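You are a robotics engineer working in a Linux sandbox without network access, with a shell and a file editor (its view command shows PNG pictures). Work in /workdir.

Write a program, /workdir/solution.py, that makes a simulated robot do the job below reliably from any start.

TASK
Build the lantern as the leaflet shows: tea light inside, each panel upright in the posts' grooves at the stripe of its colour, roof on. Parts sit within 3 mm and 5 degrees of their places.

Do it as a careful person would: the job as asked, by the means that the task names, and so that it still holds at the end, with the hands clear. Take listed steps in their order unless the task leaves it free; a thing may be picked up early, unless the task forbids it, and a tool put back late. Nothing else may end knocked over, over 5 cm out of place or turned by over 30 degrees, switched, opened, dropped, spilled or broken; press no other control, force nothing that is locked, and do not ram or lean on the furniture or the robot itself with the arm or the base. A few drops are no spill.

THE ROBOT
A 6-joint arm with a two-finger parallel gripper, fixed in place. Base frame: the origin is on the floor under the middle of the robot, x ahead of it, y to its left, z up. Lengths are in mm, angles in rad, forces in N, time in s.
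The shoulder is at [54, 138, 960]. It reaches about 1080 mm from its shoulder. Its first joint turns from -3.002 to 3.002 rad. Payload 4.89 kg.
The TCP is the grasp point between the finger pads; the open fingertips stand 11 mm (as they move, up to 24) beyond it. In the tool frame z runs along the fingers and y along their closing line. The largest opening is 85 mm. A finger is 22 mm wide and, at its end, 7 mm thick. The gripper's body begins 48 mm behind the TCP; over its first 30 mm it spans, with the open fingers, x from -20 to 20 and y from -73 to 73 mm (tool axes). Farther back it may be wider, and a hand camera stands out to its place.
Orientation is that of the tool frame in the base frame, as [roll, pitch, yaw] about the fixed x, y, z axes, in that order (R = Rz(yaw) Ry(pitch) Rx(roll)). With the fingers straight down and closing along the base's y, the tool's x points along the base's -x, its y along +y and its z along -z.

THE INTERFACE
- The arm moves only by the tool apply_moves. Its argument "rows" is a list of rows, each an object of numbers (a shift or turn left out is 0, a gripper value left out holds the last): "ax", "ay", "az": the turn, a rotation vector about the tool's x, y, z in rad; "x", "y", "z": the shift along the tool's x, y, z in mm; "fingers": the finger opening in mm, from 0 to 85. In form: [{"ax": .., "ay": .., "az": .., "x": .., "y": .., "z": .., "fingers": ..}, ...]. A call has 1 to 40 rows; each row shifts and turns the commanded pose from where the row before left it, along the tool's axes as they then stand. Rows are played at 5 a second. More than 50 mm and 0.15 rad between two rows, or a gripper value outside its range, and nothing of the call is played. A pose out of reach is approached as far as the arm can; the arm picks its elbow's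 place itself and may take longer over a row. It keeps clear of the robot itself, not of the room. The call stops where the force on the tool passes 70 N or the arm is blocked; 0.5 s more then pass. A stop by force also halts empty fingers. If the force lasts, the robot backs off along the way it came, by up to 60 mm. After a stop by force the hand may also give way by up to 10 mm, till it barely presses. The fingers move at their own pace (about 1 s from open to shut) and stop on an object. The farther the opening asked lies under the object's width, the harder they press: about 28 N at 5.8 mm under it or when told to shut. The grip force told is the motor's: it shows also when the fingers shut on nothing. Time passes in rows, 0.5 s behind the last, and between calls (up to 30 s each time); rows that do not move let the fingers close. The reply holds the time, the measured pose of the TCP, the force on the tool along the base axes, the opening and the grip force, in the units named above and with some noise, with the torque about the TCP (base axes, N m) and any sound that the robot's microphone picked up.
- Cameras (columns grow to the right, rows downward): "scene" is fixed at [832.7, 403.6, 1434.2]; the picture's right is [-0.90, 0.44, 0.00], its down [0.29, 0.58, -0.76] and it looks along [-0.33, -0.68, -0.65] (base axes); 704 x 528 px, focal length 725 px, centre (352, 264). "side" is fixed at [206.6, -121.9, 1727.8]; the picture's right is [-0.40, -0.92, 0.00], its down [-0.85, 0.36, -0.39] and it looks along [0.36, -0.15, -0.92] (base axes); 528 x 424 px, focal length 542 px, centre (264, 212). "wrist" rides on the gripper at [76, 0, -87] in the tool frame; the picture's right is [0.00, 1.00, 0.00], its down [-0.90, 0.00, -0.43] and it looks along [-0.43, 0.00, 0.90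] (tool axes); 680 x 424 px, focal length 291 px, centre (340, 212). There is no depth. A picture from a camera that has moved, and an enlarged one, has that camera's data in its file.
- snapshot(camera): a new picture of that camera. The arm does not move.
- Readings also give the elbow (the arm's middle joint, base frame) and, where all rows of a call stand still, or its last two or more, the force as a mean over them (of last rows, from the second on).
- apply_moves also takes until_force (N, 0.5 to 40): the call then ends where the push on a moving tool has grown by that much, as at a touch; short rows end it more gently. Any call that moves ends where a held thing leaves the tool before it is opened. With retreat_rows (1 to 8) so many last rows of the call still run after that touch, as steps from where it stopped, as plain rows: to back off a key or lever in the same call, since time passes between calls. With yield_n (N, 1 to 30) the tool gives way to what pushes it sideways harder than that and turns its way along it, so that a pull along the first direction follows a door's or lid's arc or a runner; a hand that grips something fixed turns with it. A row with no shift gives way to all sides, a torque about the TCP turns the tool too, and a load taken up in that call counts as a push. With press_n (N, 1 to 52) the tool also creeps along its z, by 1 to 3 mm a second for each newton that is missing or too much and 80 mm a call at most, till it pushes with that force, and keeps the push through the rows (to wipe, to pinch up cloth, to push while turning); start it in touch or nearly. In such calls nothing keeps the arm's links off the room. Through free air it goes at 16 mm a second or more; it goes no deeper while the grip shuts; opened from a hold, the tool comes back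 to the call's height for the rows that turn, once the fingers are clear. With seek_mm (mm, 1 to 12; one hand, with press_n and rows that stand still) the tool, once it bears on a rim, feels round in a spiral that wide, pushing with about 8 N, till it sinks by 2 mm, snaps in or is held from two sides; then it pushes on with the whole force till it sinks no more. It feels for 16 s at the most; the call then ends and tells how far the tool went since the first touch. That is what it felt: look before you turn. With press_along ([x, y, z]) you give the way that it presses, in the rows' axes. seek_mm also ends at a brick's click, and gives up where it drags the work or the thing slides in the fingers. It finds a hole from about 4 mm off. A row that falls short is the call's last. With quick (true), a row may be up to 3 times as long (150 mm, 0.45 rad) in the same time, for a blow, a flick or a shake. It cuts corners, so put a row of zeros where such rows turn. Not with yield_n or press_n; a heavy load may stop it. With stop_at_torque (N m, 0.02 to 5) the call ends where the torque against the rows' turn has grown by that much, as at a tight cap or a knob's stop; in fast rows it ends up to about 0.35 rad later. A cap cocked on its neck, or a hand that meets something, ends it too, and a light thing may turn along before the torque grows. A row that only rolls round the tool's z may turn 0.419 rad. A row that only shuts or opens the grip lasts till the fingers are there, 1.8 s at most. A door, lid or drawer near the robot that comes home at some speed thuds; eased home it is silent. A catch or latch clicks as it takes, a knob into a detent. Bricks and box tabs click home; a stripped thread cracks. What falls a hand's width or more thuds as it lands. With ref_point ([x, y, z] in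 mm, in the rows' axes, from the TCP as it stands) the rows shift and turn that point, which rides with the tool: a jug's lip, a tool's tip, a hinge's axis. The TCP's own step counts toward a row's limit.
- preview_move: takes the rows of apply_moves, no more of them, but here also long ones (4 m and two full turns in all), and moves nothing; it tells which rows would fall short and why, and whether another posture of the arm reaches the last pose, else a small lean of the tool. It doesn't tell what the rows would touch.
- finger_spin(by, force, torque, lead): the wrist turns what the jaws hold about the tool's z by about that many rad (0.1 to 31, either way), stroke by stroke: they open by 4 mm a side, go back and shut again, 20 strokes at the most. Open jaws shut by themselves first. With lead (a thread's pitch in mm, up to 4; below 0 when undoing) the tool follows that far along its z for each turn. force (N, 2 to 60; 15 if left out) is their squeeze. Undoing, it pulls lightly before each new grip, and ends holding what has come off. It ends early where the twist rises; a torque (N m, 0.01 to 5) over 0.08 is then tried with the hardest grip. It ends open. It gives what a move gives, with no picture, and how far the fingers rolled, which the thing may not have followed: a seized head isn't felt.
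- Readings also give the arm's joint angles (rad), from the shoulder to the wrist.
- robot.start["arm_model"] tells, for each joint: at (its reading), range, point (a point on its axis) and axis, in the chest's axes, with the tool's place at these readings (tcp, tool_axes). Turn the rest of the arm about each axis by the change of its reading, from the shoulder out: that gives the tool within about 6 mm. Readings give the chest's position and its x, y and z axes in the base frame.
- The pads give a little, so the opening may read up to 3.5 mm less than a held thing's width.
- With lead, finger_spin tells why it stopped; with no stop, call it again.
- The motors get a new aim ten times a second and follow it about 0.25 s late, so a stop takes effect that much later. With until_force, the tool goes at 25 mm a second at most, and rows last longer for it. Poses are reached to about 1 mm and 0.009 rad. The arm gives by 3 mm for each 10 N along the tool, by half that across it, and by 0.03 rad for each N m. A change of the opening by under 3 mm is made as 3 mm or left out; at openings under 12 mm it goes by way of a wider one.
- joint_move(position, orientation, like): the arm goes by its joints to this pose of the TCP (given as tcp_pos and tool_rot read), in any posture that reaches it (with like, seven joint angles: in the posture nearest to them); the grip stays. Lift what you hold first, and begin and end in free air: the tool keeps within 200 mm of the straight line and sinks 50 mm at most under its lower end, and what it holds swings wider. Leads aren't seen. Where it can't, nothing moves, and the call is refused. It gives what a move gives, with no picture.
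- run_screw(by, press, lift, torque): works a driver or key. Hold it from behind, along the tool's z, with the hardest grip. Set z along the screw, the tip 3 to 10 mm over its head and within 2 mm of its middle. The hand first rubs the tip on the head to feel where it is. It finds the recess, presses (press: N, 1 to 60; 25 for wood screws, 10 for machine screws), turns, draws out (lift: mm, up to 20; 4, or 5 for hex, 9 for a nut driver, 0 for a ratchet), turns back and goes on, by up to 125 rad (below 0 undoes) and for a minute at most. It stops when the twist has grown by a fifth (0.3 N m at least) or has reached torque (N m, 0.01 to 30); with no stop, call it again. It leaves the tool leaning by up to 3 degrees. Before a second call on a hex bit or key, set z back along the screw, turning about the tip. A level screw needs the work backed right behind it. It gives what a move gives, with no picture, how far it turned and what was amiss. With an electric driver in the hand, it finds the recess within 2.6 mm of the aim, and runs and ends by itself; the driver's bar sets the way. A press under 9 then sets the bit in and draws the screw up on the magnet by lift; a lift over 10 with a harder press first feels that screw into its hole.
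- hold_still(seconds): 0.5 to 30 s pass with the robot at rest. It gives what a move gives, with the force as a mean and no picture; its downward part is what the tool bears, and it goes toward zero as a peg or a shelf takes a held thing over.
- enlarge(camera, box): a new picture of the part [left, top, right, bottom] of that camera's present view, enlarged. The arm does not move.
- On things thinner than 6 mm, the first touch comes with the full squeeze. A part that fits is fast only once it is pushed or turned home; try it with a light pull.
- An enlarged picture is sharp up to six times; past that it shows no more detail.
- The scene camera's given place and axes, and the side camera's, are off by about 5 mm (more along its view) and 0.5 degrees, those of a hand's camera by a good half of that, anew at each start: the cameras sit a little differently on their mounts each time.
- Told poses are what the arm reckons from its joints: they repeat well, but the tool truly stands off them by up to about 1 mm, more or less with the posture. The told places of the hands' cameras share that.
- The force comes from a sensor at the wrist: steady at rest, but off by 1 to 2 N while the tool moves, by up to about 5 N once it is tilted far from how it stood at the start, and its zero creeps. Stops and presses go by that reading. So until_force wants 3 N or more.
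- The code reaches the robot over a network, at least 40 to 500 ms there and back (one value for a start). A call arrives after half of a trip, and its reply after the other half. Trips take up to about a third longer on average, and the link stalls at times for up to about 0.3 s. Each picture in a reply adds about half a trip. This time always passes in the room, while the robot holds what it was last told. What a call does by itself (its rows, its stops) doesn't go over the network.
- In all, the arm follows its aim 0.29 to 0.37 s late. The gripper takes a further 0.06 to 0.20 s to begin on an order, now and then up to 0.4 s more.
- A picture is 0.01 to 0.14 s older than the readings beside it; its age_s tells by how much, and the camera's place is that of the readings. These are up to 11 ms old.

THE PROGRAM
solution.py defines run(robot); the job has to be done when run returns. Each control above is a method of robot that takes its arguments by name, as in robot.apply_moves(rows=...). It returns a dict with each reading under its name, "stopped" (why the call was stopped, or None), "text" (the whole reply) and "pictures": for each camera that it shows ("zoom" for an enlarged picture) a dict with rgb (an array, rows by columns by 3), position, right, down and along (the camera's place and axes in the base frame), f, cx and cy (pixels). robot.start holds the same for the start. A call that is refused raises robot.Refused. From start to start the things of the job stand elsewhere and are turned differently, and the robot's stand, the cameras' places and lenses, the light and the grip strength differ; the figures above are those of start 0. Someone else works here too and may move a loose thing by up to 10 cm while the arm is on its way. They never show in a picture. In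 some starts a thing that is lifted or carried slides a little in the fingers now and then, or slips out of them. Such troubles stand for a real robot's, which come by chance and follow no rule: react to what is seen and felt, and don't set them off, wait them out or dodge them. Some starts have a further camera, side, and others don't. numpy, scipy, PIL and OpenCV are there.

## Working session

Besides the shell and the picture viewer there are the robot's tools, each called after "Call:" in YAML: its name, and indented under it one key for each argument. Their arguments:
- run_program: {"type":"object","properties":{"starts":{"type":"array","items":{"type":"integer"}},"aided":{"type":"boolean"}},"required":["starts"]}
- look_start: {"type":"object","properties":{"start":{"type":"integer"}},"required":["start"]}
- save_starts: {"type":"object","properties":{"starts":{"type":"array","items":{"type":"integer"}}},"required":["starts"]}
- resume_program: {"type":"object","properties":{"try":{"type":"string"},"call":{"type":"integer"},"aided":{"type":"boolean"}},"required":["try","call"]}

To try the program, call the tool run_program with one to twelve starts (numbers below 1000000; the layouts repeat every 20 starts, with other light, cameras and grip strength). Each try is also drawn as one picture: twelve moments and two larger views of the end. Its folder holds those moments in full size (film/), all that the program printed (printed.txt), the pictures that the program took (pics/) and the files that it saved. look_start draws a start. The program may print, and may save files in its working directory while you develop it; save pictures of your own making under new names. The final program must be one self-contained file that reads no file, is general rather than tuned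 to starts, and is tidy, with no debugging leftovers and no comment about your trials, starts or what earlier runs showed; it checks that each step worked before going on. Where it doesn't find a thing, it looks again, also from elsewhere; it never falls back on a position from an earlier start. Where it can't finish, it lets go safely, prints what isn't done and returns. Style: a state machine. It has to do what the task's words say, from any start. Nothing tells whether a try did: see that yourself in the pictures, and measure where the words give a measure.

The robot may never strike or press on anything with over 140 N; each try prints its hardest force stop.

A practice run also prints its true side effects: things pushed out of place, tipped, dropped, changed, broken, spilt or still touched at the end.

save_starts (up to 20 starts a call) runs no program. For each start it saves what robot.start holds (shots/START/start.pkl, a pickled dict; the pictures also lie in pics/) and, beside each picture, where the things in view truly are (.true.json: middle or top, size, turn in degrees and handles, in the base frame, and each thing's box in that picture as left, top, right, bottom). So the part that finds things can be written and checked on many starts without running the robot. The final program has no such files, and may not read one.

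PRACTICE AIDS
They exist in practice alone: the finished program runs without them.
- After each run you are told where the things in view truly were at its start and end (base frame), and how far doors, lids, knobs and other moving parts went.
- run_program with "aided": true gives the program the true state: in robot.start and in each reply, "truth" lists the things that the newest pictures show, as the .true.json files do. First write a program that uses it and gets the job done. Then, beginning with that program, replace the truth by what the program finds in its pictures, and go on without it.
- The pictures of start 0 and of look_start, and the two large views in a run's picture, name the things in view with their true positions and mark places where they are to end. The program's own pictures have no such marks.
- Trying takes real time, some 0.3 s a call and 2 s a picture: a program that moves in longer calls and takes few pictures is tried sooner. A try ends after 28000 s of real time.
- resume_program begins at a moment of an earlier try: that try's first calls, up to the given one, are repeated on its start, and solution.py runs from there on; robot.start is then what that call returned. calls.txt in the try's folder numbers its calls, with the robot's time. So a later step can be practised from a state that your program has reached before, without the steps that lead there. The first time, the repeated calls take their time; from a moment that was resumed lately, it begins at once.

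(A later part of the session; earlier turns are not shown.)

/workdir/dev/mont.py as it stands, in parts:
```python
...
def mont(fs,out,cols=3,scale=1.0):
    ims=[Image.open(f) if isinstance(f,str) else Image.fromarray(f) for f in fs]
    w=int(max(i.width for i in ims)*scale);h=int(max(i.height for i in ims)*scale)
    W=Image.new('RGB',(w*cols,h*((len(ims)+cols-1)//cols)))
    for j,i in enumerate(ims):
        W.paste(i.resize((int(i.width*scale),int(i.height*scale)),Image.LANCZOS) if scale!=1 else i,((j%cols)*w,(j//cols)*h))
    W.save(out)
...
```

```bash
cd /workdir; cat src/b_vision.py; cat dev/m4.py; cat dev/xlib.py
```

```text
# ---------------------------------------------------------------- pictures

class Shot:
    """A picture with its camera; mount corrects the camera's told pose."""

    def __init__(self, picture, mount=np.eye(4), wood=None):
        self.told = from_axes(picture["position"], [picture[k] for k in ("right", "down", "along")])
        self.eye = self.told @ mount
        self.focal = picture["f"]
        self.centre = np.array([picture["cx"], picture["cy"]]) - 0.5
        self.rgb = cv2.GaussianBlur(picture["rgb"].astype(np.float32), (0, 0), 0.8)
        self.size = np.array(self.rgb.shape[1::-1])
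        self.wood = wood
        self.covers = []

    def project(self, points, eye=None):
        local = place(inverse(self.eye if eye is None else eye), points)
        return local[..., :2] / np.maximum(local[..., 2:], 1) * self.focal + self.centre

    def scale(self, points):
        """Pixels for each mm at these points."""
        return self.focal / np.maximum(place(inverse(self.eye), points)[..., 2], 1)

    def sees(self, points, solids=()):
        """Which points are in the picture and behind no box, given as (pose, half sizes)."""
        pixels = self.project(points)
        seen = np.all((pixels > 4) & (pixels < self.size - 5), axis=1)
        for pose, half in [*solids, *self.covers]:
            start = place(inverse(pose), points)
            ray = place(inverse(pose), origin(self.eye)) - start + 1e-9
            low, high = (-np.array(half) - start) / ray, (np.array(half) - start) / ray
            enter, leave = np.minimum(low, high).max(1), np.maximum(low, high).min(1)
            seen &= (leave < np.maximum(enter, 0)) | (enter > 1)
        return seen

    def normals(self, points, tangents):
        along = self.project(points + 0.1 * tangents) - self.project(points)
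        along /= np.linalg.norm(along, axis=-1, keepdims=True) + 1e-12
        return along[..., ::-1] * [1, -1]

    def edges_near(self, pixels, normals, reach):
        """For each pixel, the offset along its normal to the likeliest edge, or nan."""
        span = np.ceil(reach.max()) + 2
        steps = np.arange(-span, span + 0.1, 0.5)
        line = pixels[:, None] + normals[:, None] * steps[:, None]
        along = (normals[:, ::-1] * [1, -1])[:, None]
        profile = np.mean([sample(self.rgb, line + k * along) for k in (-3, -1.5, 0, 1.5, 3)], axis=0)
        slope = np.linalg.norm(profile[:, 4:] - profile[:, :-4], axis=2)
        left, middle, right, steps = slope[:, :-2], slope[:, 1:-1], slope[:, 2:], steps[3:-3]
        nearness = steps / reach[:, None]
        merit = middle / (middle + 12) * np.exp(-1.2 * nearness ** 2)
        merit *= (middle >= left) & (middle > right) & (middle > 4) & (abs(nearness) <= 1)
        best = np.arange(len(pixels)), merit.argmax(1)
        bend = np.minimum(left[best] - 2 * middle[best] + right[best], -1e-6)
        offset = steps[best[1]] + 0.25 * (left[best] - right[best]) / bend
        return np.where(merit[best] > 0, offset, np.nan)

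    def edge_directions(self, blur):
        """Each pixel's edge normal as a doubled angle, with a length of 1 for a clear edge."""
        gx, gy = (cv2.Sobel(self.rgb, -1, *order, scale=0.125) for order in ((1, 0), (0, 1)))
        xx, xy, yy = (gx * gx).sum(2), (gx * gy).sum(2), (gy * gy).sum(2)
        power = xx + yy + 12
        return cv2.GaussianBlur(np.dstack([(xx - yy) / power, 2 * xy / power]), (0, 0), blur)

    @cached_property
    def chroma(self):
        red, green, blue = np.moveaxis(np.log(self.rgb + 6), 2, 0)
        return np.dstack([green - red, blue - green])

    def wood_chroma(self):
        """The commonest light, warm tint: the table, as this camera renders it."""
        tints = self.chroma[self.rgb.mean(2) > 90]
        tint = np.array([-0.17, -0.3])
        for radius in (0.14, 0.08, 0.04):
            near = tints[np.linalg.norm(tints - tint, axis=1) < radius]
            tint = np.median(near, axis=0) if len(near) > 500 else tint
        return tint

    @cached_property
    def colours(self):
        """For each colour's name, how much each pixel has that colour (0 to 1)."""
        wood = self.wood_chroma() if self.wood is None else self.wood
        a, b = np.moveaxis(self.chroma - wood.astype(np.float32), 2, 0)
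        light = self.rgb.mean(2)
        return {
            "yellow": ramp(b, -0.25, -0.45) * ramp(abs(a + 0.05), 0.26, 0.18) * ramp(light, 25, 40),
            "green": ramp(a - 0.3 * b, 0.25, 0.4) * ramp(a, 0.15, 0.25) * ramp(a - b, 0.2, 0.35),
            "blue": ramp(b, 0.36, 0.48) * ramp(a, 0.0, 0.12) * ramp(light, 14, 22),
            "pink": ramp(b - a, 0.3, 0.45) * ramp(a, -0.12, -0.25) * ramp(light, 25, 40),
            "white": ramp(np.hypot(a - 0.12, b - 0.24), 0.17, 0.1) * ramp(light, 55, 85),
            "brown": ramp(a, -0.07, -0.14) * ramp(b - a, 0.42, 0.3) * ramp(b - a, -0.25, -0.12),
            "cream": ramp(a - 0.4 * b, 0.015, 0.045) * ramp(abs(b), 0.2, 0.12) * ramp(light, 55, 85),
            "flame": ramp(b, -0.08, -0.25) * ramp(abs(a + 0.07), 0.25, 0.15) * ramp(light, 40, 60),
        }

    def share(self, colour, points, solids=()):
        """The share of the visible points that have this colour; nan if few are visible."""
        seen = self.sees(points, solids)
        if seen.mean() < 0.25:
            return np.nan
        return float(sample(self.colours[colour], self.project(points[seen])[None]).mean())


def ramp(values, zero, one):
    return np.clip((values - zero) / (one - zero), 0, 1)


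def sample(image, pixels):
    return cv2.remap(image, pixels.astype(np.float32), None, cv2.INTER_LINEAR)


# ---------------------------------------------------------------- searching by colour

def search(shot, pattern, level, middle, radius, yaws, cell=3.0, count=3):
    """The best (score, pose) of a pattern that stands at this level, near middle.

    A pattern is a list of patches (colours, inside, outside): one of the colours
    shows at the points inside and not at the points outside.
    """
    pad = int(max(np.linalg.norm(np.vstack(patch[1:])[:, :2], axis=1).max() for patch in pattern) / cell) + 2
    half = int(radius / cell)
    side = 2 * half + 1
    steps = np.arange(-half - pad, half + pad + 1) * cell
    floor = np.dstack(np.meshgrid(middle[0] + steps, middle[1] + steps, level, indexing="ij"))
    layers = {}

    def mean_over(colour, points):
        total = np.zeros((side, side), np.float32)
        for (i, j), z in zip(np.rint(points[:, :2] / cell).astype(int) + pad, points[:, 2].round()):
            if (colour, z) not in layers:
                layers[colour, z] = sample(shot.colours[colour], shot.project(floor + z * UP))
            total += layers[colour, z][i:i + side, j:j + side]
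        return total / max(len(points), 1)

    scores = np.zeros((len(yaws), side, side), np.float32)
    for score, yaw in zip(scores, yaws):
        turned = upright(yaw=yaw)
        for colours, inside, outside in pattern:
            contrast = [mean_over(c, place(turned, inside)) - mean_over(c, place(turned, outside)) for c in colours]
            score += np.max(contrast, axis=0).clip(0) / len(pattern)
    found = []
    for _ in range(count):
        k, i, j = np.unravel_index(scores.argmax(), scores.shape)
        found.append((float(scores[k, i, j]), upright(*floor[i + pad, j + pad], yaws[k])))
        near = int(24 / cell)
        scores[:, max(i - near, 0):i + near + 1, max(j - near, 0):j + near + 1] = 0
    return found


# ---------------------------------------------------------------- measuring by edges

def lines(corners, spacing, closed=False):
    """Edge samples (point, tangent) along a chain of corners."""
    corners = np.array(corners, float)
    edges = []
    for start, end in zip(corners, np.roll(corners, -1, axis=0) if closed else corners[1:]):
        count = max(2, round(length(end - start) / spacing))
        edges += [(start + (end - start) * (k + 1) / (count + 1), (end - start) / length(end - start))
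                  for k in range(count)]
    return np.array(edges)


def ring(radius, z, count):
    points = circle(radius, z, count)
    return np.stack([points, np.cross(UP, points) / radius], axis=1)


def moved(pose, edges):
    return np.stack([place(pose, edges[:, 0]), edges[:, 1] @ pose[:3, :3].T], axis=1)


def all_round(edges):
    return np.concatenate([moved(upright(yaw=k * QUARTER), edges) for k in range(4)])


def carried(pose, solids):
    return [(pose @ box, half) for box, half in solids]


def adjust(views, model, spread, reaches):
    """Finds the unknowns that lay a model's edges on the pictures' edges.

    views holds (shot, visible); model(unknowns) gives the edges and each shot's
    camera pose; spread is how large each unknown is likely to be. Returns the
    unknowns and the share of the visible edges that the pictures bear out.
    """
    spread = np.array(spread, float)
    free = np.flatnonzero(spread)
    unknowns = np.zeros(len(spread))
    views = [(k, shot, seen) for k, (shot, seen) in enumerate(views) if seen.any()]
    if sum(seen.sum() for _, _, seen in views) < 12:
        return unknowns, 0.0

    def pixels(values):
        edges, eyes = model(values)
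        return [shot.project(edges[seen, 0], eyes[k]) for k, shot, seen in views]

    for reach in reaches:
        edges, start = model(unknowns)[0], pixels(unknowns)
        normals = [shot.normals(edges[seen, 0], edges[seen, 1]) for _, shot, seen in views]
        scales = [shot.scale(edges[seen, 0]) for _, shot, seen in views]
        offsets = np.concatenate([view[1].edges_near(at, normal, np.maximum(reach * scale, 1.5))
                                  for view, at, normal, scale in zip(views, start, normals, scales)])
        start, normals, scales = map(np.concatenate, (start, normals, scales))
        found = ~np.isnan(offsets)
        nudges = np.diag(spread)[free] * 1e-3
        slopes = np.array([((np.concatenate(pixels(unknowns + nudge)) - start) * normals).sum(1) * 1e3
                           for nudge in nudges]).T[found]
        noise, width = (1 + 0.25 * scales)[found], np.maximum(0.3 * reach * scales, 0.5)[found]
        step, misfit = np.zeros(len(free)), offsets[found]
        for _ in range(5):
            weighted = slopes.T / (1 + (misfit / width) ** 2) / noise ** 2
            step = np.linalg.solve(weighted @ slopes + np.eye(len(free)),
                                   weighted @ offsets[found] - unknowns[free] / spread[free])
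            misfit = offsets[found] - slopes @ step
        unknowns[free] += step * spread[free]
    return unknowns, float(np.sum(abs(misfit) < 0.6 + 0.12 * scales[found]) / len(found))


def fit(shots, shape, guess, spread, reaches, solids=(), pivot=None):
    """Refines a pose by shifts and turns in the pivot's axes; returns (quality, pose)."""
    pivot = guess if pivot is None else pivot
    local = inverse(pivot) @ guess
    solids = [*solids, *carried(guess, shape.solids)]
    views = [(shot, shot.sees(place(guess, shape.edges[:, 0]), solids)) for shot in shots]

    def pose(unknowns):
        return pivot @ frame(unknowns[:3], unknowns[3:]) @ local

    def model(unknowns):
        return moved(pose(unknowns), shape.edges), [shot.eye for shot in shots]

    unknowns, quality = adjust(views, model, spread, reaches)
    return quality, pose(unknowns)


def sweep(shot, shape, guess, offsets, step, solids=(), pivot=None, count=1):
    """The poses, of those at these offsets (about step mm apart), whose edges match best."""
    pivot = guess if pivot is None else pivot
    edges = shape.edges[shot.sees(place(guess, shape.edges[:, 0]), [*solids, *carried(guess, shape.solids)])]
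    if len(edges) < 12:
        return [guess]
    edges = edges[::len(edges) // 150 + 1]
    nx, ny = shot.normals(*moved(guess, edges).transpose(1, 0, 2)).T
    wanted = np.c_[nx * nx - ny * ny, 2 * nx * ny]
    field = shot.edge_directions(max(0.7, 0.5 * step * np.median(shot.scale(place(guess, edges[:, 0])))))
    poses = pivot @ frame(offsets[:, :3], offsets[:, 3:]) @ inverse(pivot) @ guess
    scores = []
    for batch in np.array_split(poses, len(poses) // 2000 + 1):
        points = edges[:, 0] @ batch[:, :3, :3].transpose(0, 2, 1) + batch[:, None, :3, 3]
        scores.append((sample(field, shot.project(points)) * wanted).sum(2).clip(0).mean(1))
    return list(poses[np.argsort(-np.concatenate(scores))[:count]])


import pickle,glob,sys
exec(open('src/a_geometry.py').read()+open('src/b_vision.py').read())
np.set_printoptions(suppress=True,linewidth=200,precision=4)
def base_edges(g=np.zeros(6)):
    H0,sw,si,sc,sh,rr=np.array([63.72,29.85,49.93,44.82,9.23,19.6])+g;z=24
    return np.concatenate([all_round(np.concatenate([lines([(64,-sw,z),(64,sw,z),(si,sw,z),(si,-sw,z)],3.1,True),
      lines([(H0,sw,z),(H0,H0,z),(sw,H0,z)],3.1),lines([(sc-sh,sc-sh,z),(sc+sh,sc-sh,z),(sc+sh,sc+sh,z),(sc-sh,sc+sh,z)],3.5,True)])),ring(rr,z,32)])
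def fingers(tool,w):
    return [(tool@frame((0,s*(w/2+9),6)),(14,9.5,21)) for s in(1,-1)]+[(tool@frame((0,s*(w/2+35),-55)),(21,35,50)) for s in(1,-1)]
def told_mount(s):
    am=s['arm_model'];chest=from_axes(s['chest position'],s['chest axes'])
    tool=from_axes(s['tcp_pos'],am['tool_axes'])
    return inverse(tool)@Shot(s['pictures']['wrist']).told
def calib(d,geo=0,use=None):
    s=d['start'];TM=told_mount(s);b=d['seen']['lantern base']
    shots=[Shot(l['pic']) for l in d['log'] if l['tag']=='cal']
    if use: shots=[shots[i] for i in use]
    for sh in shots: sh.covers=fingers(sh.told@inverse(TM),85)
    B=upright(*b['centre'][:2],735,np.radians(b['yaw']));M=np.eye(4)
    for reaches in((5,4,3,2),(1.5,1,.7,.5,.5)):
        for sh in shots: sh.eye=sh.told@M
        views=[(sh,sh.sees(place(B,base_edges()[:,0]))) for sh in shots]
        model=lambda x:(moved(B@frame(x[:3],x[3:6]),base_edges(x[12:])),[sh.told@M@frame(x[6:9],x[9:12]) for sh in shots])
        x,q=adjust(views,model,[10,10,10,.002,.002,.03,3,3,3,.006,.006,.006]+[geo]*6,reaches)
        B=B@frame(x[:3],x[3:6]);M=M@frame(x[6:9],x[9:12])
    return B,M,TM,q,x[12:]
if __name__=='__main__':
  ims=[]
  for f in sorted(glob.glob('runs/009_*/log.pkl')):
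    d=pickle.load(open(f,'rb'));b=d['seen']['lantern base']
    B,M,TM,q,g=calib(d,.5)
    print(round(q,2),'told',origin(TM).round(1),'true',origin(TM@M).round(2),(1000*turn_of(M)).round(1),'base',(origin(B)-[*b['centre'][:2],735]).round(2),(1000*B[:2,2]).round(1),g.round(2))
    l=[l for l in d['log'] if l['tag']=='finger'][0];sh=Shot(l['pic'],M);tool=sh.told@inverse(TM)
    im=l['pic']['rgb'].copy()
    for u in sh.project(place(tool,np.r_[lines([(11,-7.5,24),(11,7.5,24),(11,7.5,-13.5),(11,-7.5,-13.5)],1,True)[:,0]])): cv2.circle(im,tuple(np.rint(u).astype(int).tolist()),1,(255,0,0),-1)
    ims.append(im[:,200:480])
  sys.path.insert(0,'dev');from mont import mont;mont(ims,'pics/a.png',5)
import numpy as np, pickle, time
from scipy.spatial.transform import Rotation as Rot
def pose(r): return np.array(r['tcp_pos'],float), Rot.from_euler('xyz',r['tool_rot']).as_matrix()
def down(yaw,tilt=0):
    # tool x points along yaw
    c,s=np.cos(yaw),np.sin(yaw)
    R=np.array([[c,s,0],[s,-c,0],[0,0,-1.]])
    return R@Rot.from_rotvec([0,tilt,0]).as_matrix()
class Arm:
    def __init__(s,robot):
        s.robot=robot; s.r=robot.start; s.p,s.R=pose(s.r); s.log=[]
    def rows(s,p,R,step=40,ang=0.13,fingers=None):
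        p=np.array(p,float)
        rv=Rot.from_matrix(s.R.T@R).as_rotvec(); d=p-s.p
        n=int(max(1,np.ceil(np.linalg.norm(d)/step),np.ceil(np.linalg.norm(rv)/ang)))
        out=[];Rc=s.R.copy()
        for i in range(n):
            v=Rc.T@d/n; a=rv/n
            row=dict(x=v[0],y=v[1],z=v[2],ax=a[0],ay=a[1],az=a[2])
            if fingers is not None: row['fingers']=fingers
            out.append({k:float(x) for k,x in row.items()})
            Rc=Rc@Rot.from_rotvec(a).as_matrix()
        return out
    def go(s,p,R=None,step=40,fingers=None,settle=0,**kw):
        if R is None: R=s.R
        s.p,s.R=pose(s.r)
        rows=s.rows(p,R,step,fingers=fingers)+[{'x':0.0}]*settle
        for i in range(0,len(rows),40):
            t=time.time()
            s.r=s.robot.apply_moves(rows=rows[i:i+40],**kw)
        s.p=np.array(p,float); s.R=R
        pm,Rm=pose(s.r)
        print('go',np.round(p,1),'err',np.round(pm-s.p,2),np.round(Rot.from_matrix(Rm@R.T).as_rotvec(),4),'t',s.r['t'],'F',s.r['force'],'w',s.r['grip_width'],s.r['finger_force'],s.r['stopped'],s.r['joint angles'][-1],s.r.get("joints allow a turn about the tool's z of"))
        return s.r
    def snap(s,cam='wrist',tag='snap'):
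        s.pic=s.robot.snapshot(camera=cam)['pictures'][cam]
        s.log.append(dict(tag=tag,pic=s.pic,tcp=s.r['tcp_pos'],rot=s.r['tool_rot'],cmd=(s.p,s.R)))
    def zoom(s,P,size,cam='wrist',pic=None,tag=''):
        pic=dict(s.robot.start['pictures'][cam])
        if cam=='wrist':
            p,R=pose(s.r); pic.update(position=p+R@[76,0,-87],right=R@[0,1,0],down=R@[-.902,0,-.431],along=R@[-.431,0,.902])
        d=np.array(P)-pic['position']; z=d@pic['along']
        u=pic['cx']+pic['f']*(d@pic['right'])/z; v=pic['cy']+pic['f']*(d@pic['down'])/z
        H,W=pic['rgb'].shape[:2]
        w=max(W/6,pic['f']*size/z); h=w*H/W
        l=min(max(u-w/2,0),W-w); t=min(max(v-h/2,0),H-h)
        r=s.robot.enlarge(camera=cam,box=[int(l),int(t),int(l+w),int(t+h)])
        s.log.append(dict(tag=tag,q=s.r['joint angles'],w=s.r['grip_width'],pic=r['pictures']['zoom'],tcp=s.r['tcp_pos'],rot=s.r['tool_rot'],cmd=(s.p,s.R)))
        return r
def truth(r,name):
    t=r['truth']
    if isinstance(t,dict): t=t['things']
    return [x for x in t if x['name']==name]
```

View /workdir/start0/pics/000_scene.png

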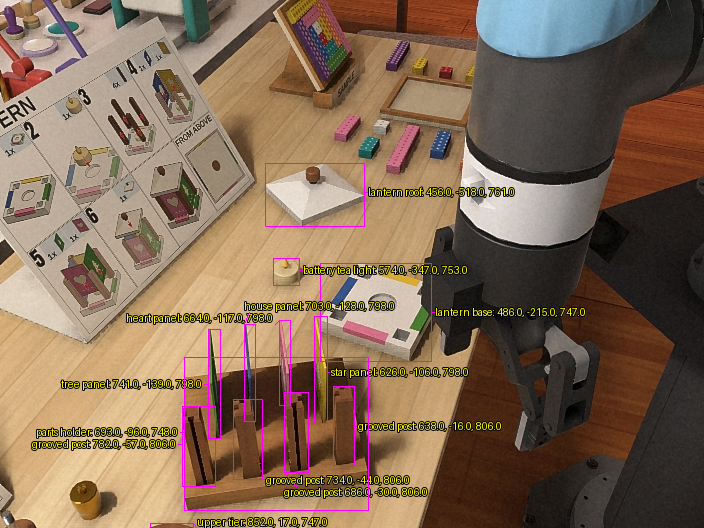

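```bash
cd /workdir; cat dev/x6.py; cat dev/mont.py; python3 - <<'E'
import pickle,sys
sys.path.insert(0,'dev');from mont import mont
d=pickle.load(open('runs/009_start20/log.pkl','rb'))
print([l['tag'] for l in d['log']])
print(d['seen'])
print(d['start']['arm_model'])
mont([l['pic']['rgb'] for l in d['log'] if l['tag'] not in('finger',)],'pics/a.png',3,.75)
E
```

```text
def run(robot):
    a=Arm(robot); s=robot.start
    seen={}
    def note(r):
        for t in r.get('truth',[]): seen.setdefault(t['name'],t)
    def snap(tag,cam='wrist'):
        r=robot.snapshot(camera=cam); a.log.append(dict(tag=tag,pic=r['pictures'][cam],tcp=a.r['tcp_pos'],rot=a.r['tool_rot'],w=a.r['grip_width'],truth=r['truth'])); note(r)
    note(s)
    B=np.array(truth(s,'lantern base')[0]['centre']); B[2]=759
    T=np.array(truth(s,'battery tea light')[0]['centre']); Q=np.array(truth(s,'lantern roof')[0]['centre'])
    H=np.array(truth(s,'heart panel')[0]['centre'])
    home=lambda P: np.arctan2(-P[1],60-P[0])
    import builtins; pr=builtins.print; builtins.print=lambda *a,**k:None
    a.go([a.p[0],a.p[1],1100])
    f=home(B)
    a.go([B[0],B[1],1100],down(f),settle=1); snap('high')
    for yaw,ax,ay in ((0,0,0),(0,.38,0),(0,-.38,0),(0,0,-.42),(1.75,0,0),(-1.75,0,0)):
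        R=down(f+yaw)@Rot.from_rotvec([ax,ay,0]).as_matrix()
        a.go(B-R@[-15,0,130],R,settle=2); a.zoom(B,330,tag='cal')
    a.go(B+[0,0,50],down(f),fingers=0,settle=4); p,R=pose(a.r); a.zoom(p+R@[11,0,8],60,tag='finger')
    a.go([B[0],B[1],950],fingers=85)
    a.go([T[0],T[1],950],down(home(T)),settle=1); snap('tea_far')
    a.go([T[0],T[1],830],settle=1); a.zoom(T,90,tag='tea'); a.go([T[0],T[1],950])
    a.go([Q[0],Q[1],950],down(home(Q)),settle=1); snap('roof_far')
    a.go([Q[0],Q[1],870],settle=1); a.zoom(Q,280,tag='roof'); a.go([Q[0],Q[1],1030])
    R=down(home(H),-.2)
    a.go(H*[1,1,0]+[0,0,1030]+60*R[:,0]*[1,1,0],R,settle=1); snap('holder_far')
    builtins.print=pr
    pickle.dump(dict(log=a.log,seen=seen,start={k:v for k,v in s.items()}),open('log.pkl','wb'))
import sys
from PIL import Image
def mont(fs,out,cols=3,scale=1.0):
    ims=[Image.open(f) if isinstance(f,str) else Image.fromarray(f) for f in fs]
    w=int(max(i.width for i in ims)*scale);h=int(max(i.height for i in ims)*scale)
    W=Image.new('RGB',(w*cols,h*((len(ims)+cols-1)//cols)))
    for j,i in enumerate(ims):
        W.paste(i.resize((int(i.width*scale),int(i.height*scale)),Image.LANCZOS) if scale!=1 else i,((j%cols)*w,(j//cols)*h))
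    W.save(out)
if __name__=='__main__':
    mont(sys.argv[4:],sys.argv[1],int(sys.argv[2]),float(sys.argv[3]))
['high', 'cal', 'cal', 'cal', 'cal', 'cal', 'cal', 'finger', 'tea_far', 'tea', 'roof_far', 'roof', 'holder_far']
{'lantern base': {'name': 'lantern base', 'centre': [486.0, -215.0, 747.0], 'size': [128.0, 128.0, 24.0], 'yaw': 130.0, 'tilt': 0, 'foot_top_z': [735.0, 759.0]}, 'grooved post': {'name': 'grooved post', 'centre': [638.0, -16.0, 806.0], 'size': [18.0, 18.0, 126.0], 'yaw': -106.0, 'tilt': 0, 'foot_top_z': [743.0, 869.0]}, 'heart panel': {'name': 'heart panel', 'centre': [664.0, -117.0, 798.0], 'size': [81.0, 3.0, 109.0], 'yaw': -106.0, 'tilt': 2, 'foot_top_z': [743.0, 852.0]}, 'tree panel': {'name': 'tree panel', 'centre': [741.0, -139.0, 798.0], 'size': [81.0, 3.0, 109.0], 'yaw': -106.0, 'tilt': 2, 'foot_top_z': [743.0, 852.0]}, 'star panel': {'name': 'star panel', 'centre': [626.0, -106.0, 798.0], 'size': [81.0, 3.0, 109.0], 'yaw': -106.0, 'tilt': 2, 'foot_top_z': [743.0, 852.0]}, 'house panel': {'name': 'house panel', 'centre': [703.0, -128.0, 798.0], 'size': [81.0, 3.0, 109.0], 'yaw': -106.0, 'tilt': 2, 'foot_top_z': [743.0, 852.0]}, 'battery tea light': {'name': 'battery tea light', 'centre': [574.0, -347.0, 753.0], 'size': [38.0, 38.0, 36.0], 'yaw': 91.0, 'tilt': 0, 'foot_top_z': [735.0, 771.0]}, 'lantern roof': {'name': 'lantern roof', 'centre': [456.0, -518.0, 761.0], 'size': [119.0, 119.0, 52.0], 'yaw': 99.0, 'tilt': 0, 'foot_top_z': [735.0, 787.0]}, 'pincushion top': {'name': 'pincushion top', 'centre': [742.0, 85.0, 754.0], 'size': [48.0, 48.0, 39.0], 'yaw': 45.0, 'tilt': 0, 'foot_top_z': [735.0, 774.0]}, 'china thimble': {'name': 'china thimble', 'centre': [799.0, 141.0, 747.0], 'size': [18.0, 18.0, 24.0], 'yaw': -135.0, 'tilt': 0, 'foot_top_z':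 [735.0, 758.0]}, 'parts holder': {'name': 'parts holder', 'centre': [693.0, -96.0, 748.0], 'size': [166.0, 194.0, 26.0], 'yaw': -106.0, 'tilt': 0, 'foot_top_z': [735.0, 761.0]}, 'upper tier': {'name': 'upper tier', 'centre': [852.0, 17.0, 747.0], 'size': [110.0, 110.0, 25.0], 'yaw': -135.0, 'tilt': 0, 'foot_top_z': [735.0, 760.0]}, 'lantern leaflet': {'name': 'lantern leaflet', 'centre': [756.0, -540.0, 868.0], 'size': [420.0, 193.0, 265.0], 'yaw': -141.0, 'tilt': 0, 'foot_top_z': [735.0, 1000.0]}, 'teal short strip': {'name': 'teal short strip', 'centre': [310.0, -602.0, 744.0], 'size': [48.0, 24.0, 18.0], 'yaw': -136.0, 'tilt': 0, 'foot_top_z': [735.0, 753.0]}, 'pink long strip': {'name': 'pink long strip', 'centre': [256.0, -571.0, 744.0], 'size': [144.0, 24.0, 18.0], 'yaw': -134.0, 'tilt': 0, 'foot_top_z': [735.0, 753.0]}, 'pink short strip': {'name': 'pink short strip', 'centre': [315.0, -682.0, 744.0], 'size': [72.0, 24.0, 18.0], 'yaw': -138.0, 'tilt': 0, 'foot_top_z': [735.0, 753.0]}, 'white square': {'name': 'white square', 'centre': [256.0, -656.0, 744.0], 'size': [24.0, 24.0, 18.0], 'yaw': -138.0, 'tilt': 0, 'foot_top_z': [735.0, 753.0]}, 'brass thumb nut': {'name': 'brass thumb nut', 'centre': [902.0, -89.0, 758.0], 'size': [28.0, 28.0, 46.0], 'yaw': -135.0, 'tilt': 0, 'foot_top_z': [735.0, 781.0]}}
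{'at': [0.07819, 0.1576, 0.0, 1.70519, 1.86227, 1.57115, 0.07889], 'range': [[-2.96706, 2.96706], [-1.65806, 1.95477], [0.0, 0.0], [0.03491, 2.86234], [-1.15192, 4.76475], [-2.96706, 2.96706], [-3.05433, 3.05433]], 'point': [[60.0, 0.0, 0.0], [49.2, 137.6, 0.0], [49.2, 137.6, 0.0], [126.0, 12.2, 419.7], [500.2, 41.5, 306.9], [490.3, 168.2, 306.9], [589.9, 175.9, 206.8]], 'axis': [[0.0, 0.0, 1.0], [-0.0782, 0.9969, 0.0], [0.0, 0.0, 0.0], [-0.0782, 0.9969, 0.0], [0.0782, -0.9969, 0.0], [-0.9969, -0.0782, 0.0006], [-0.0006, -0.0005, -1.0]], 'slides': [False, False, False, False, False, False, False], 'tcp': [589.8, 175.9, 64.8], 'tool_axes': [[-1.0, 0.0006, 0.0006], [0.0006, 1.0, -0.0005], [-0.0006, -0.0005, -1.0]]}
```

View /workdir/pics/a.png

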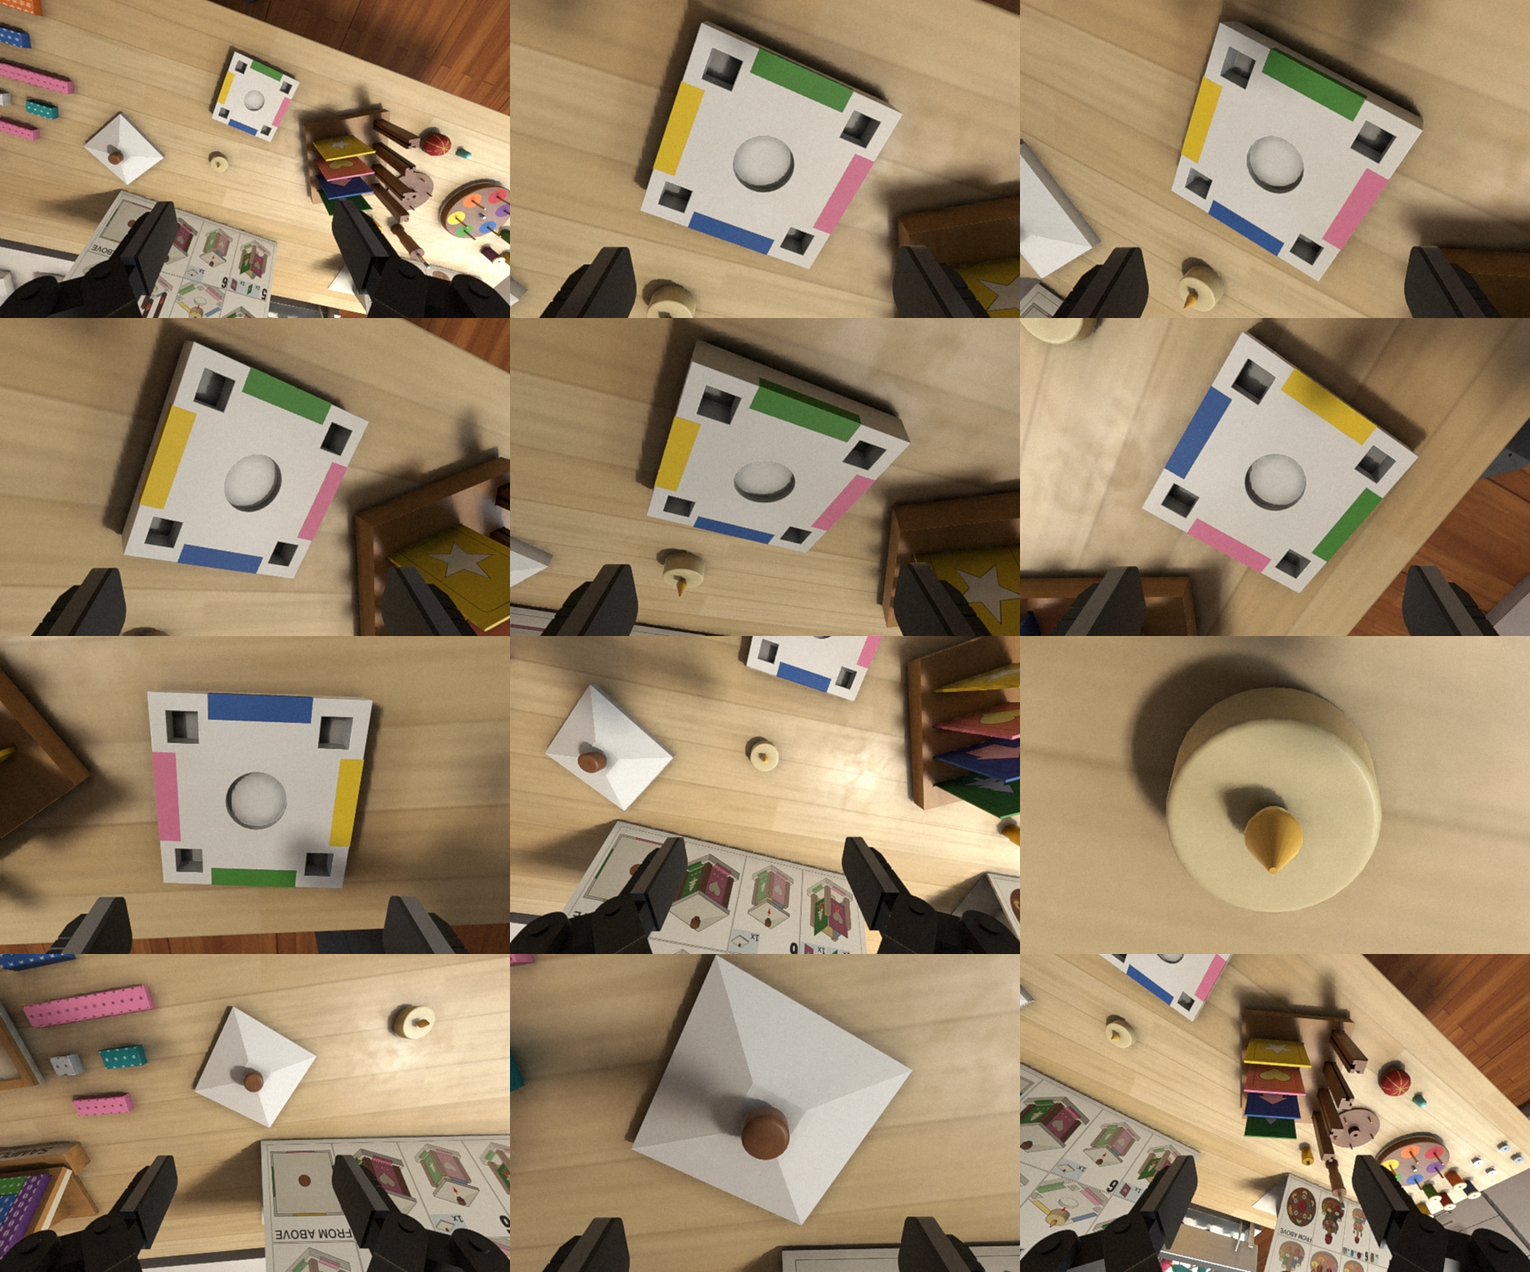

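```bash
cd /workdir; python3 - <<'E'
import pickle,sys
sys.path.insert(0,'dev');from mont import mont
a=pickle.load(open('runs/004_start0/log.pkl','rb'));b=pickle.load(open('runs/008_start3/log.pkl','rb'))
print([l['tag'] for l in a],[l['tag'] for l in b])
mont([l['pic']['rgb'] for l in a if l['tag']=='post'][:4]+[l['pic']['rgb'] for l in b][:8],'pics/a.png',3,.75)
import json,glob,numpy as np
for s in range(20):
    T={}
    for f in glob.glob(f'shots/{s}/**/*.true.json',recursive=True):
        j=json.load(open(f)); j=j['things'] if isinstance(j,dict) else j
        for t in j: T[(t['name'],tuple(t['centre']))]=t
    r=lambda t:int(np.hypot(t['centre'][0]-60,t['centre'][1]))
    g=lambda n:sorted(r(t) for t in T.values() if n in t['name'])
    H=[t for t in T.values() if t['name']=='parts holder'][0]
    az=np.degrees(np.arctan2(H['centre'][1],H['centre'][0]-60))
    print(s,'base',g('lantern base'),'tea',g('tea light'),'roof',g('lantern roof'),'posts',g('grooved post'),'panels',g(' panel'),'holder yaw-az',int((H['yaw']-az+180)%360-180))
E
```

```text
['snap', 'base', 'socket', 'socket', 'socket', 'socket', 'snap', 'base', 'snap', 'base', 'snap', 'base', 'snap', 'post', 'snap', 'post', 'snap', 'post', 'snap', 'post'] ['snap', 'postfoot', 'posthead', '', '', '', '', 'snap', 'panelfoot', 'panelhead', 'panelfar', '', 'snap', '']
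0 base [477] tea [620] roof [652] posts [578, 626, 675, 724] panels [575, 615, 655, 695] holder yaw-az -97
1 base [508] tea [480] roof [744] posts [630, 651, 677, 704] panels [555, 575, 598, 622] holder yaw-az -146
2 base [506] tea [394] roof [608] posts [661, 691, 723, 757] panels [598, 625, 653, 683] holder yaw-az -136Traceback (most recent call last):
  File "<stdin>", line 14, in <module>
IndexError: list index out of range
```

View /workdir/pics/a.png

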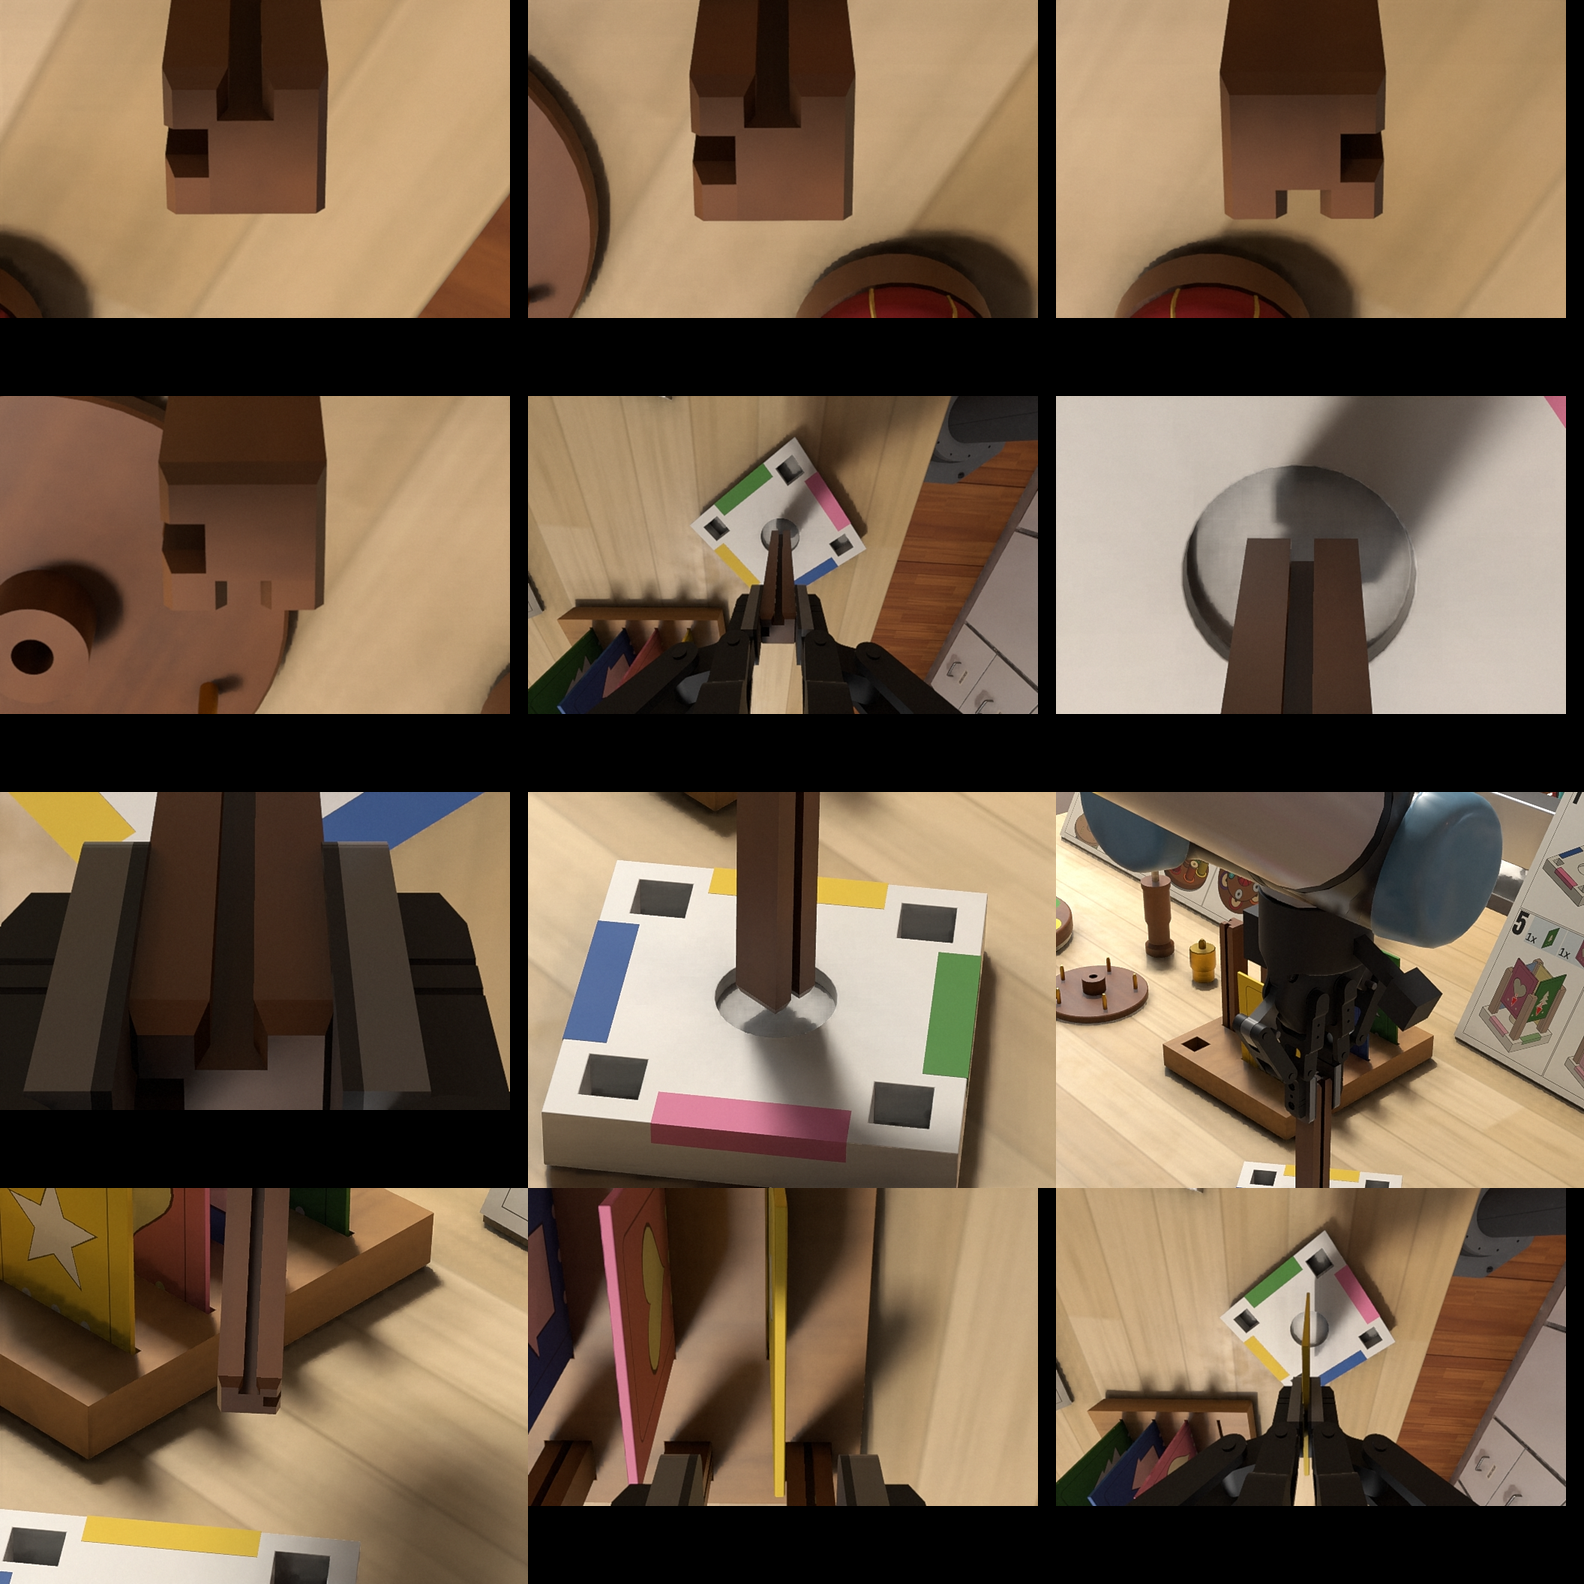

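```bash
cd /workdir; cat > dev/layouts.py <<'E'
import json,glob,numpy as np,pickle
def layout(s):
    T={}
    for f in glob.glob(f'shots/{s}/**/*.true.json',recursive=True):
        j=json.load(open(f)); j=j['things'] if isinstance(j,dict) else j
        for t in j: T[(t['name'],tuple(t['centre']))]=t
    return list(T.values())
if __name__=='__main__':
  for s in range(20):
    T=layout(s)
    r=lambda t:int(np.hypot(t['centre'][0]-60,t['centre'][1]))
    g=lambda n:sorted(r(t) for t in T if n in t['name'])
    H=[t for t in T if t['name']=='parts holder' or 'panel' in t['name']]
    H=H[0] if H else None
    az=np.degrees(np.arctan2(H['centre'][1],H['centre'][0]-60)) if H else 0
    tall=sorted({(t['name'],t['foot_top_z'][1]) for t in T if t['foot_top_z'][1]>800 and 'panel' not in t['name'] and 'post' not in t['name'] and 'lantern leaflet' not in t['name']})
    print(s,'base',g('lantern base'),'tea',g('tea light'),'roof',g('lantern roof'),'posts',g('grooved post'),'panels',g(' panel'),'yaw-az',int((H['yaw']-az+180)%360-180) if H else None, 'tcp',pickle.load(open(f'shots/{s}/start.pkl','rb'))['tcp_pos'],tall)
E
python3 dev/layouts.py
```

```text
0 base [477] tea [620] roof [652] posts [578, 626, 675, 724] panels [575, 615, 655, 695] yaw-az -95 tcp [605.9, 155.7, 1050.8] []
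1 base [508] tea [480] roof [744] posts [630, 651, 677, 704] panels [555, 575, 598, 622] yaw-az -147 tcp [414.4, -184.4, 1024.5] []
2 base [506] tea [394] roof [608] posts [661, 691, 723, 757] panels [598, 625, 653, 683] yaw-az -135 tcp [623.7, -22.9, 1067.2] []
3 base [595] tea [529] roof [714] posts [785, 828, 873, 917] panels [755, 791, 828, 865] yaw-az -112 tcp [631.8, 115.5, 1005.7] []
4 base [546] tea [670] roof [782] posts [750, 796, 842, 889] panels [730, 768, 807, 845] yaw-az -107 tcp [290.9, -344.0, 978.6] []
5 base [570] tea [554] roof [767] posts [669, 720, 770, 820] panels [689, 730, 769, 808] yaw-az -82 tcp [554.9, -82.2, 1086.7] []
6 base [575] tea [564] roof [742] posts [705, 723, 743, 765] panels [625, 641, 659, 678] yaw-az -155 tcp [407.2, -187.1, 1037.6] []
7 base [432] tea [356] roof [578] posts [539, 586, 634, 681] panels [529, 568, 608, 647] yaw-az -99 tcp [604.9, -220.7, 986.1] []
8 base [524] tea [450] roof [680] posts [584, 628, 674, 721] panels [562, 599, 638, 677] yaw-az -106 tcp [410.1, -208.3, 987.0] []
9 base [546] tea [504] roof [709] posts [728, 769, 811, 854] panels [689, 725, 760, 796] yaw-az -118 tcp [386.5, -400.1, 992.1] []
10 base [599] tea [386] roof [644] posts [696, 741, 786, 832] panels [673, 710, 749, 787] yaw-az -108 tcp [472.0, -302.1, 1064.7] []
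11 base [606] tea [589] roof [731] posts [735, 773, 811, 850] panels [687, 718, 752, 785] yaw-az -126 tcp [380.4, -317.5, 1078.5] []
12 base [688] tea [568] roof [893] posts [723, 762, 802, 843] panels [679, 712, 747, 781] yaw-az -121 tcp [561.3, -293.2, 1035.8] []
13 base [699] tea [539] roof [728] posts [770, 799, 829, 862] panels [705, 731, 758, 786] yaw-az -138 tcp [423.1, -385.9, 1045.1] []
14 base [593] tea [473] roof [724] posts [780, 804, 829, 858] panels [707, 729, 752, 776] yaw-az -146 tcp [466.8, -392.8, 1018.8] []
15 base [593] tea [370] roof [643] posts [609, 657, 706, 754] panels [602, 642, 681, 721] yaw-az -98 tcp [612.1, 96.2, 1023.2] []
16 base [494] tea [539] roof [736] posts [600, 634, 669, 707] panels [545, 576, 607, 640] yaw-az -128 tcp [223.7, -377.7, 1008.0] []
17 base [440] tea [293] roof [542] posts [652, 684, 718, 753] panels [592, 621, 651, 681] yaw-az -133 tcp [375.6, 291.1, 1075.7] []
18 base [524] tea [359] roof [575] posts [666, 692, 720, 752] panels [596, 621, 646, 674] yaw-az -141 tcp [569.0, -114.8, 991.6] []
19 base [535] tea [530] roof [740] posts [638, 671, 707, 744] panels [583, 612, 644, 675] yaw-az -129 tcp [588.1, 170.4, 980.2] []
```

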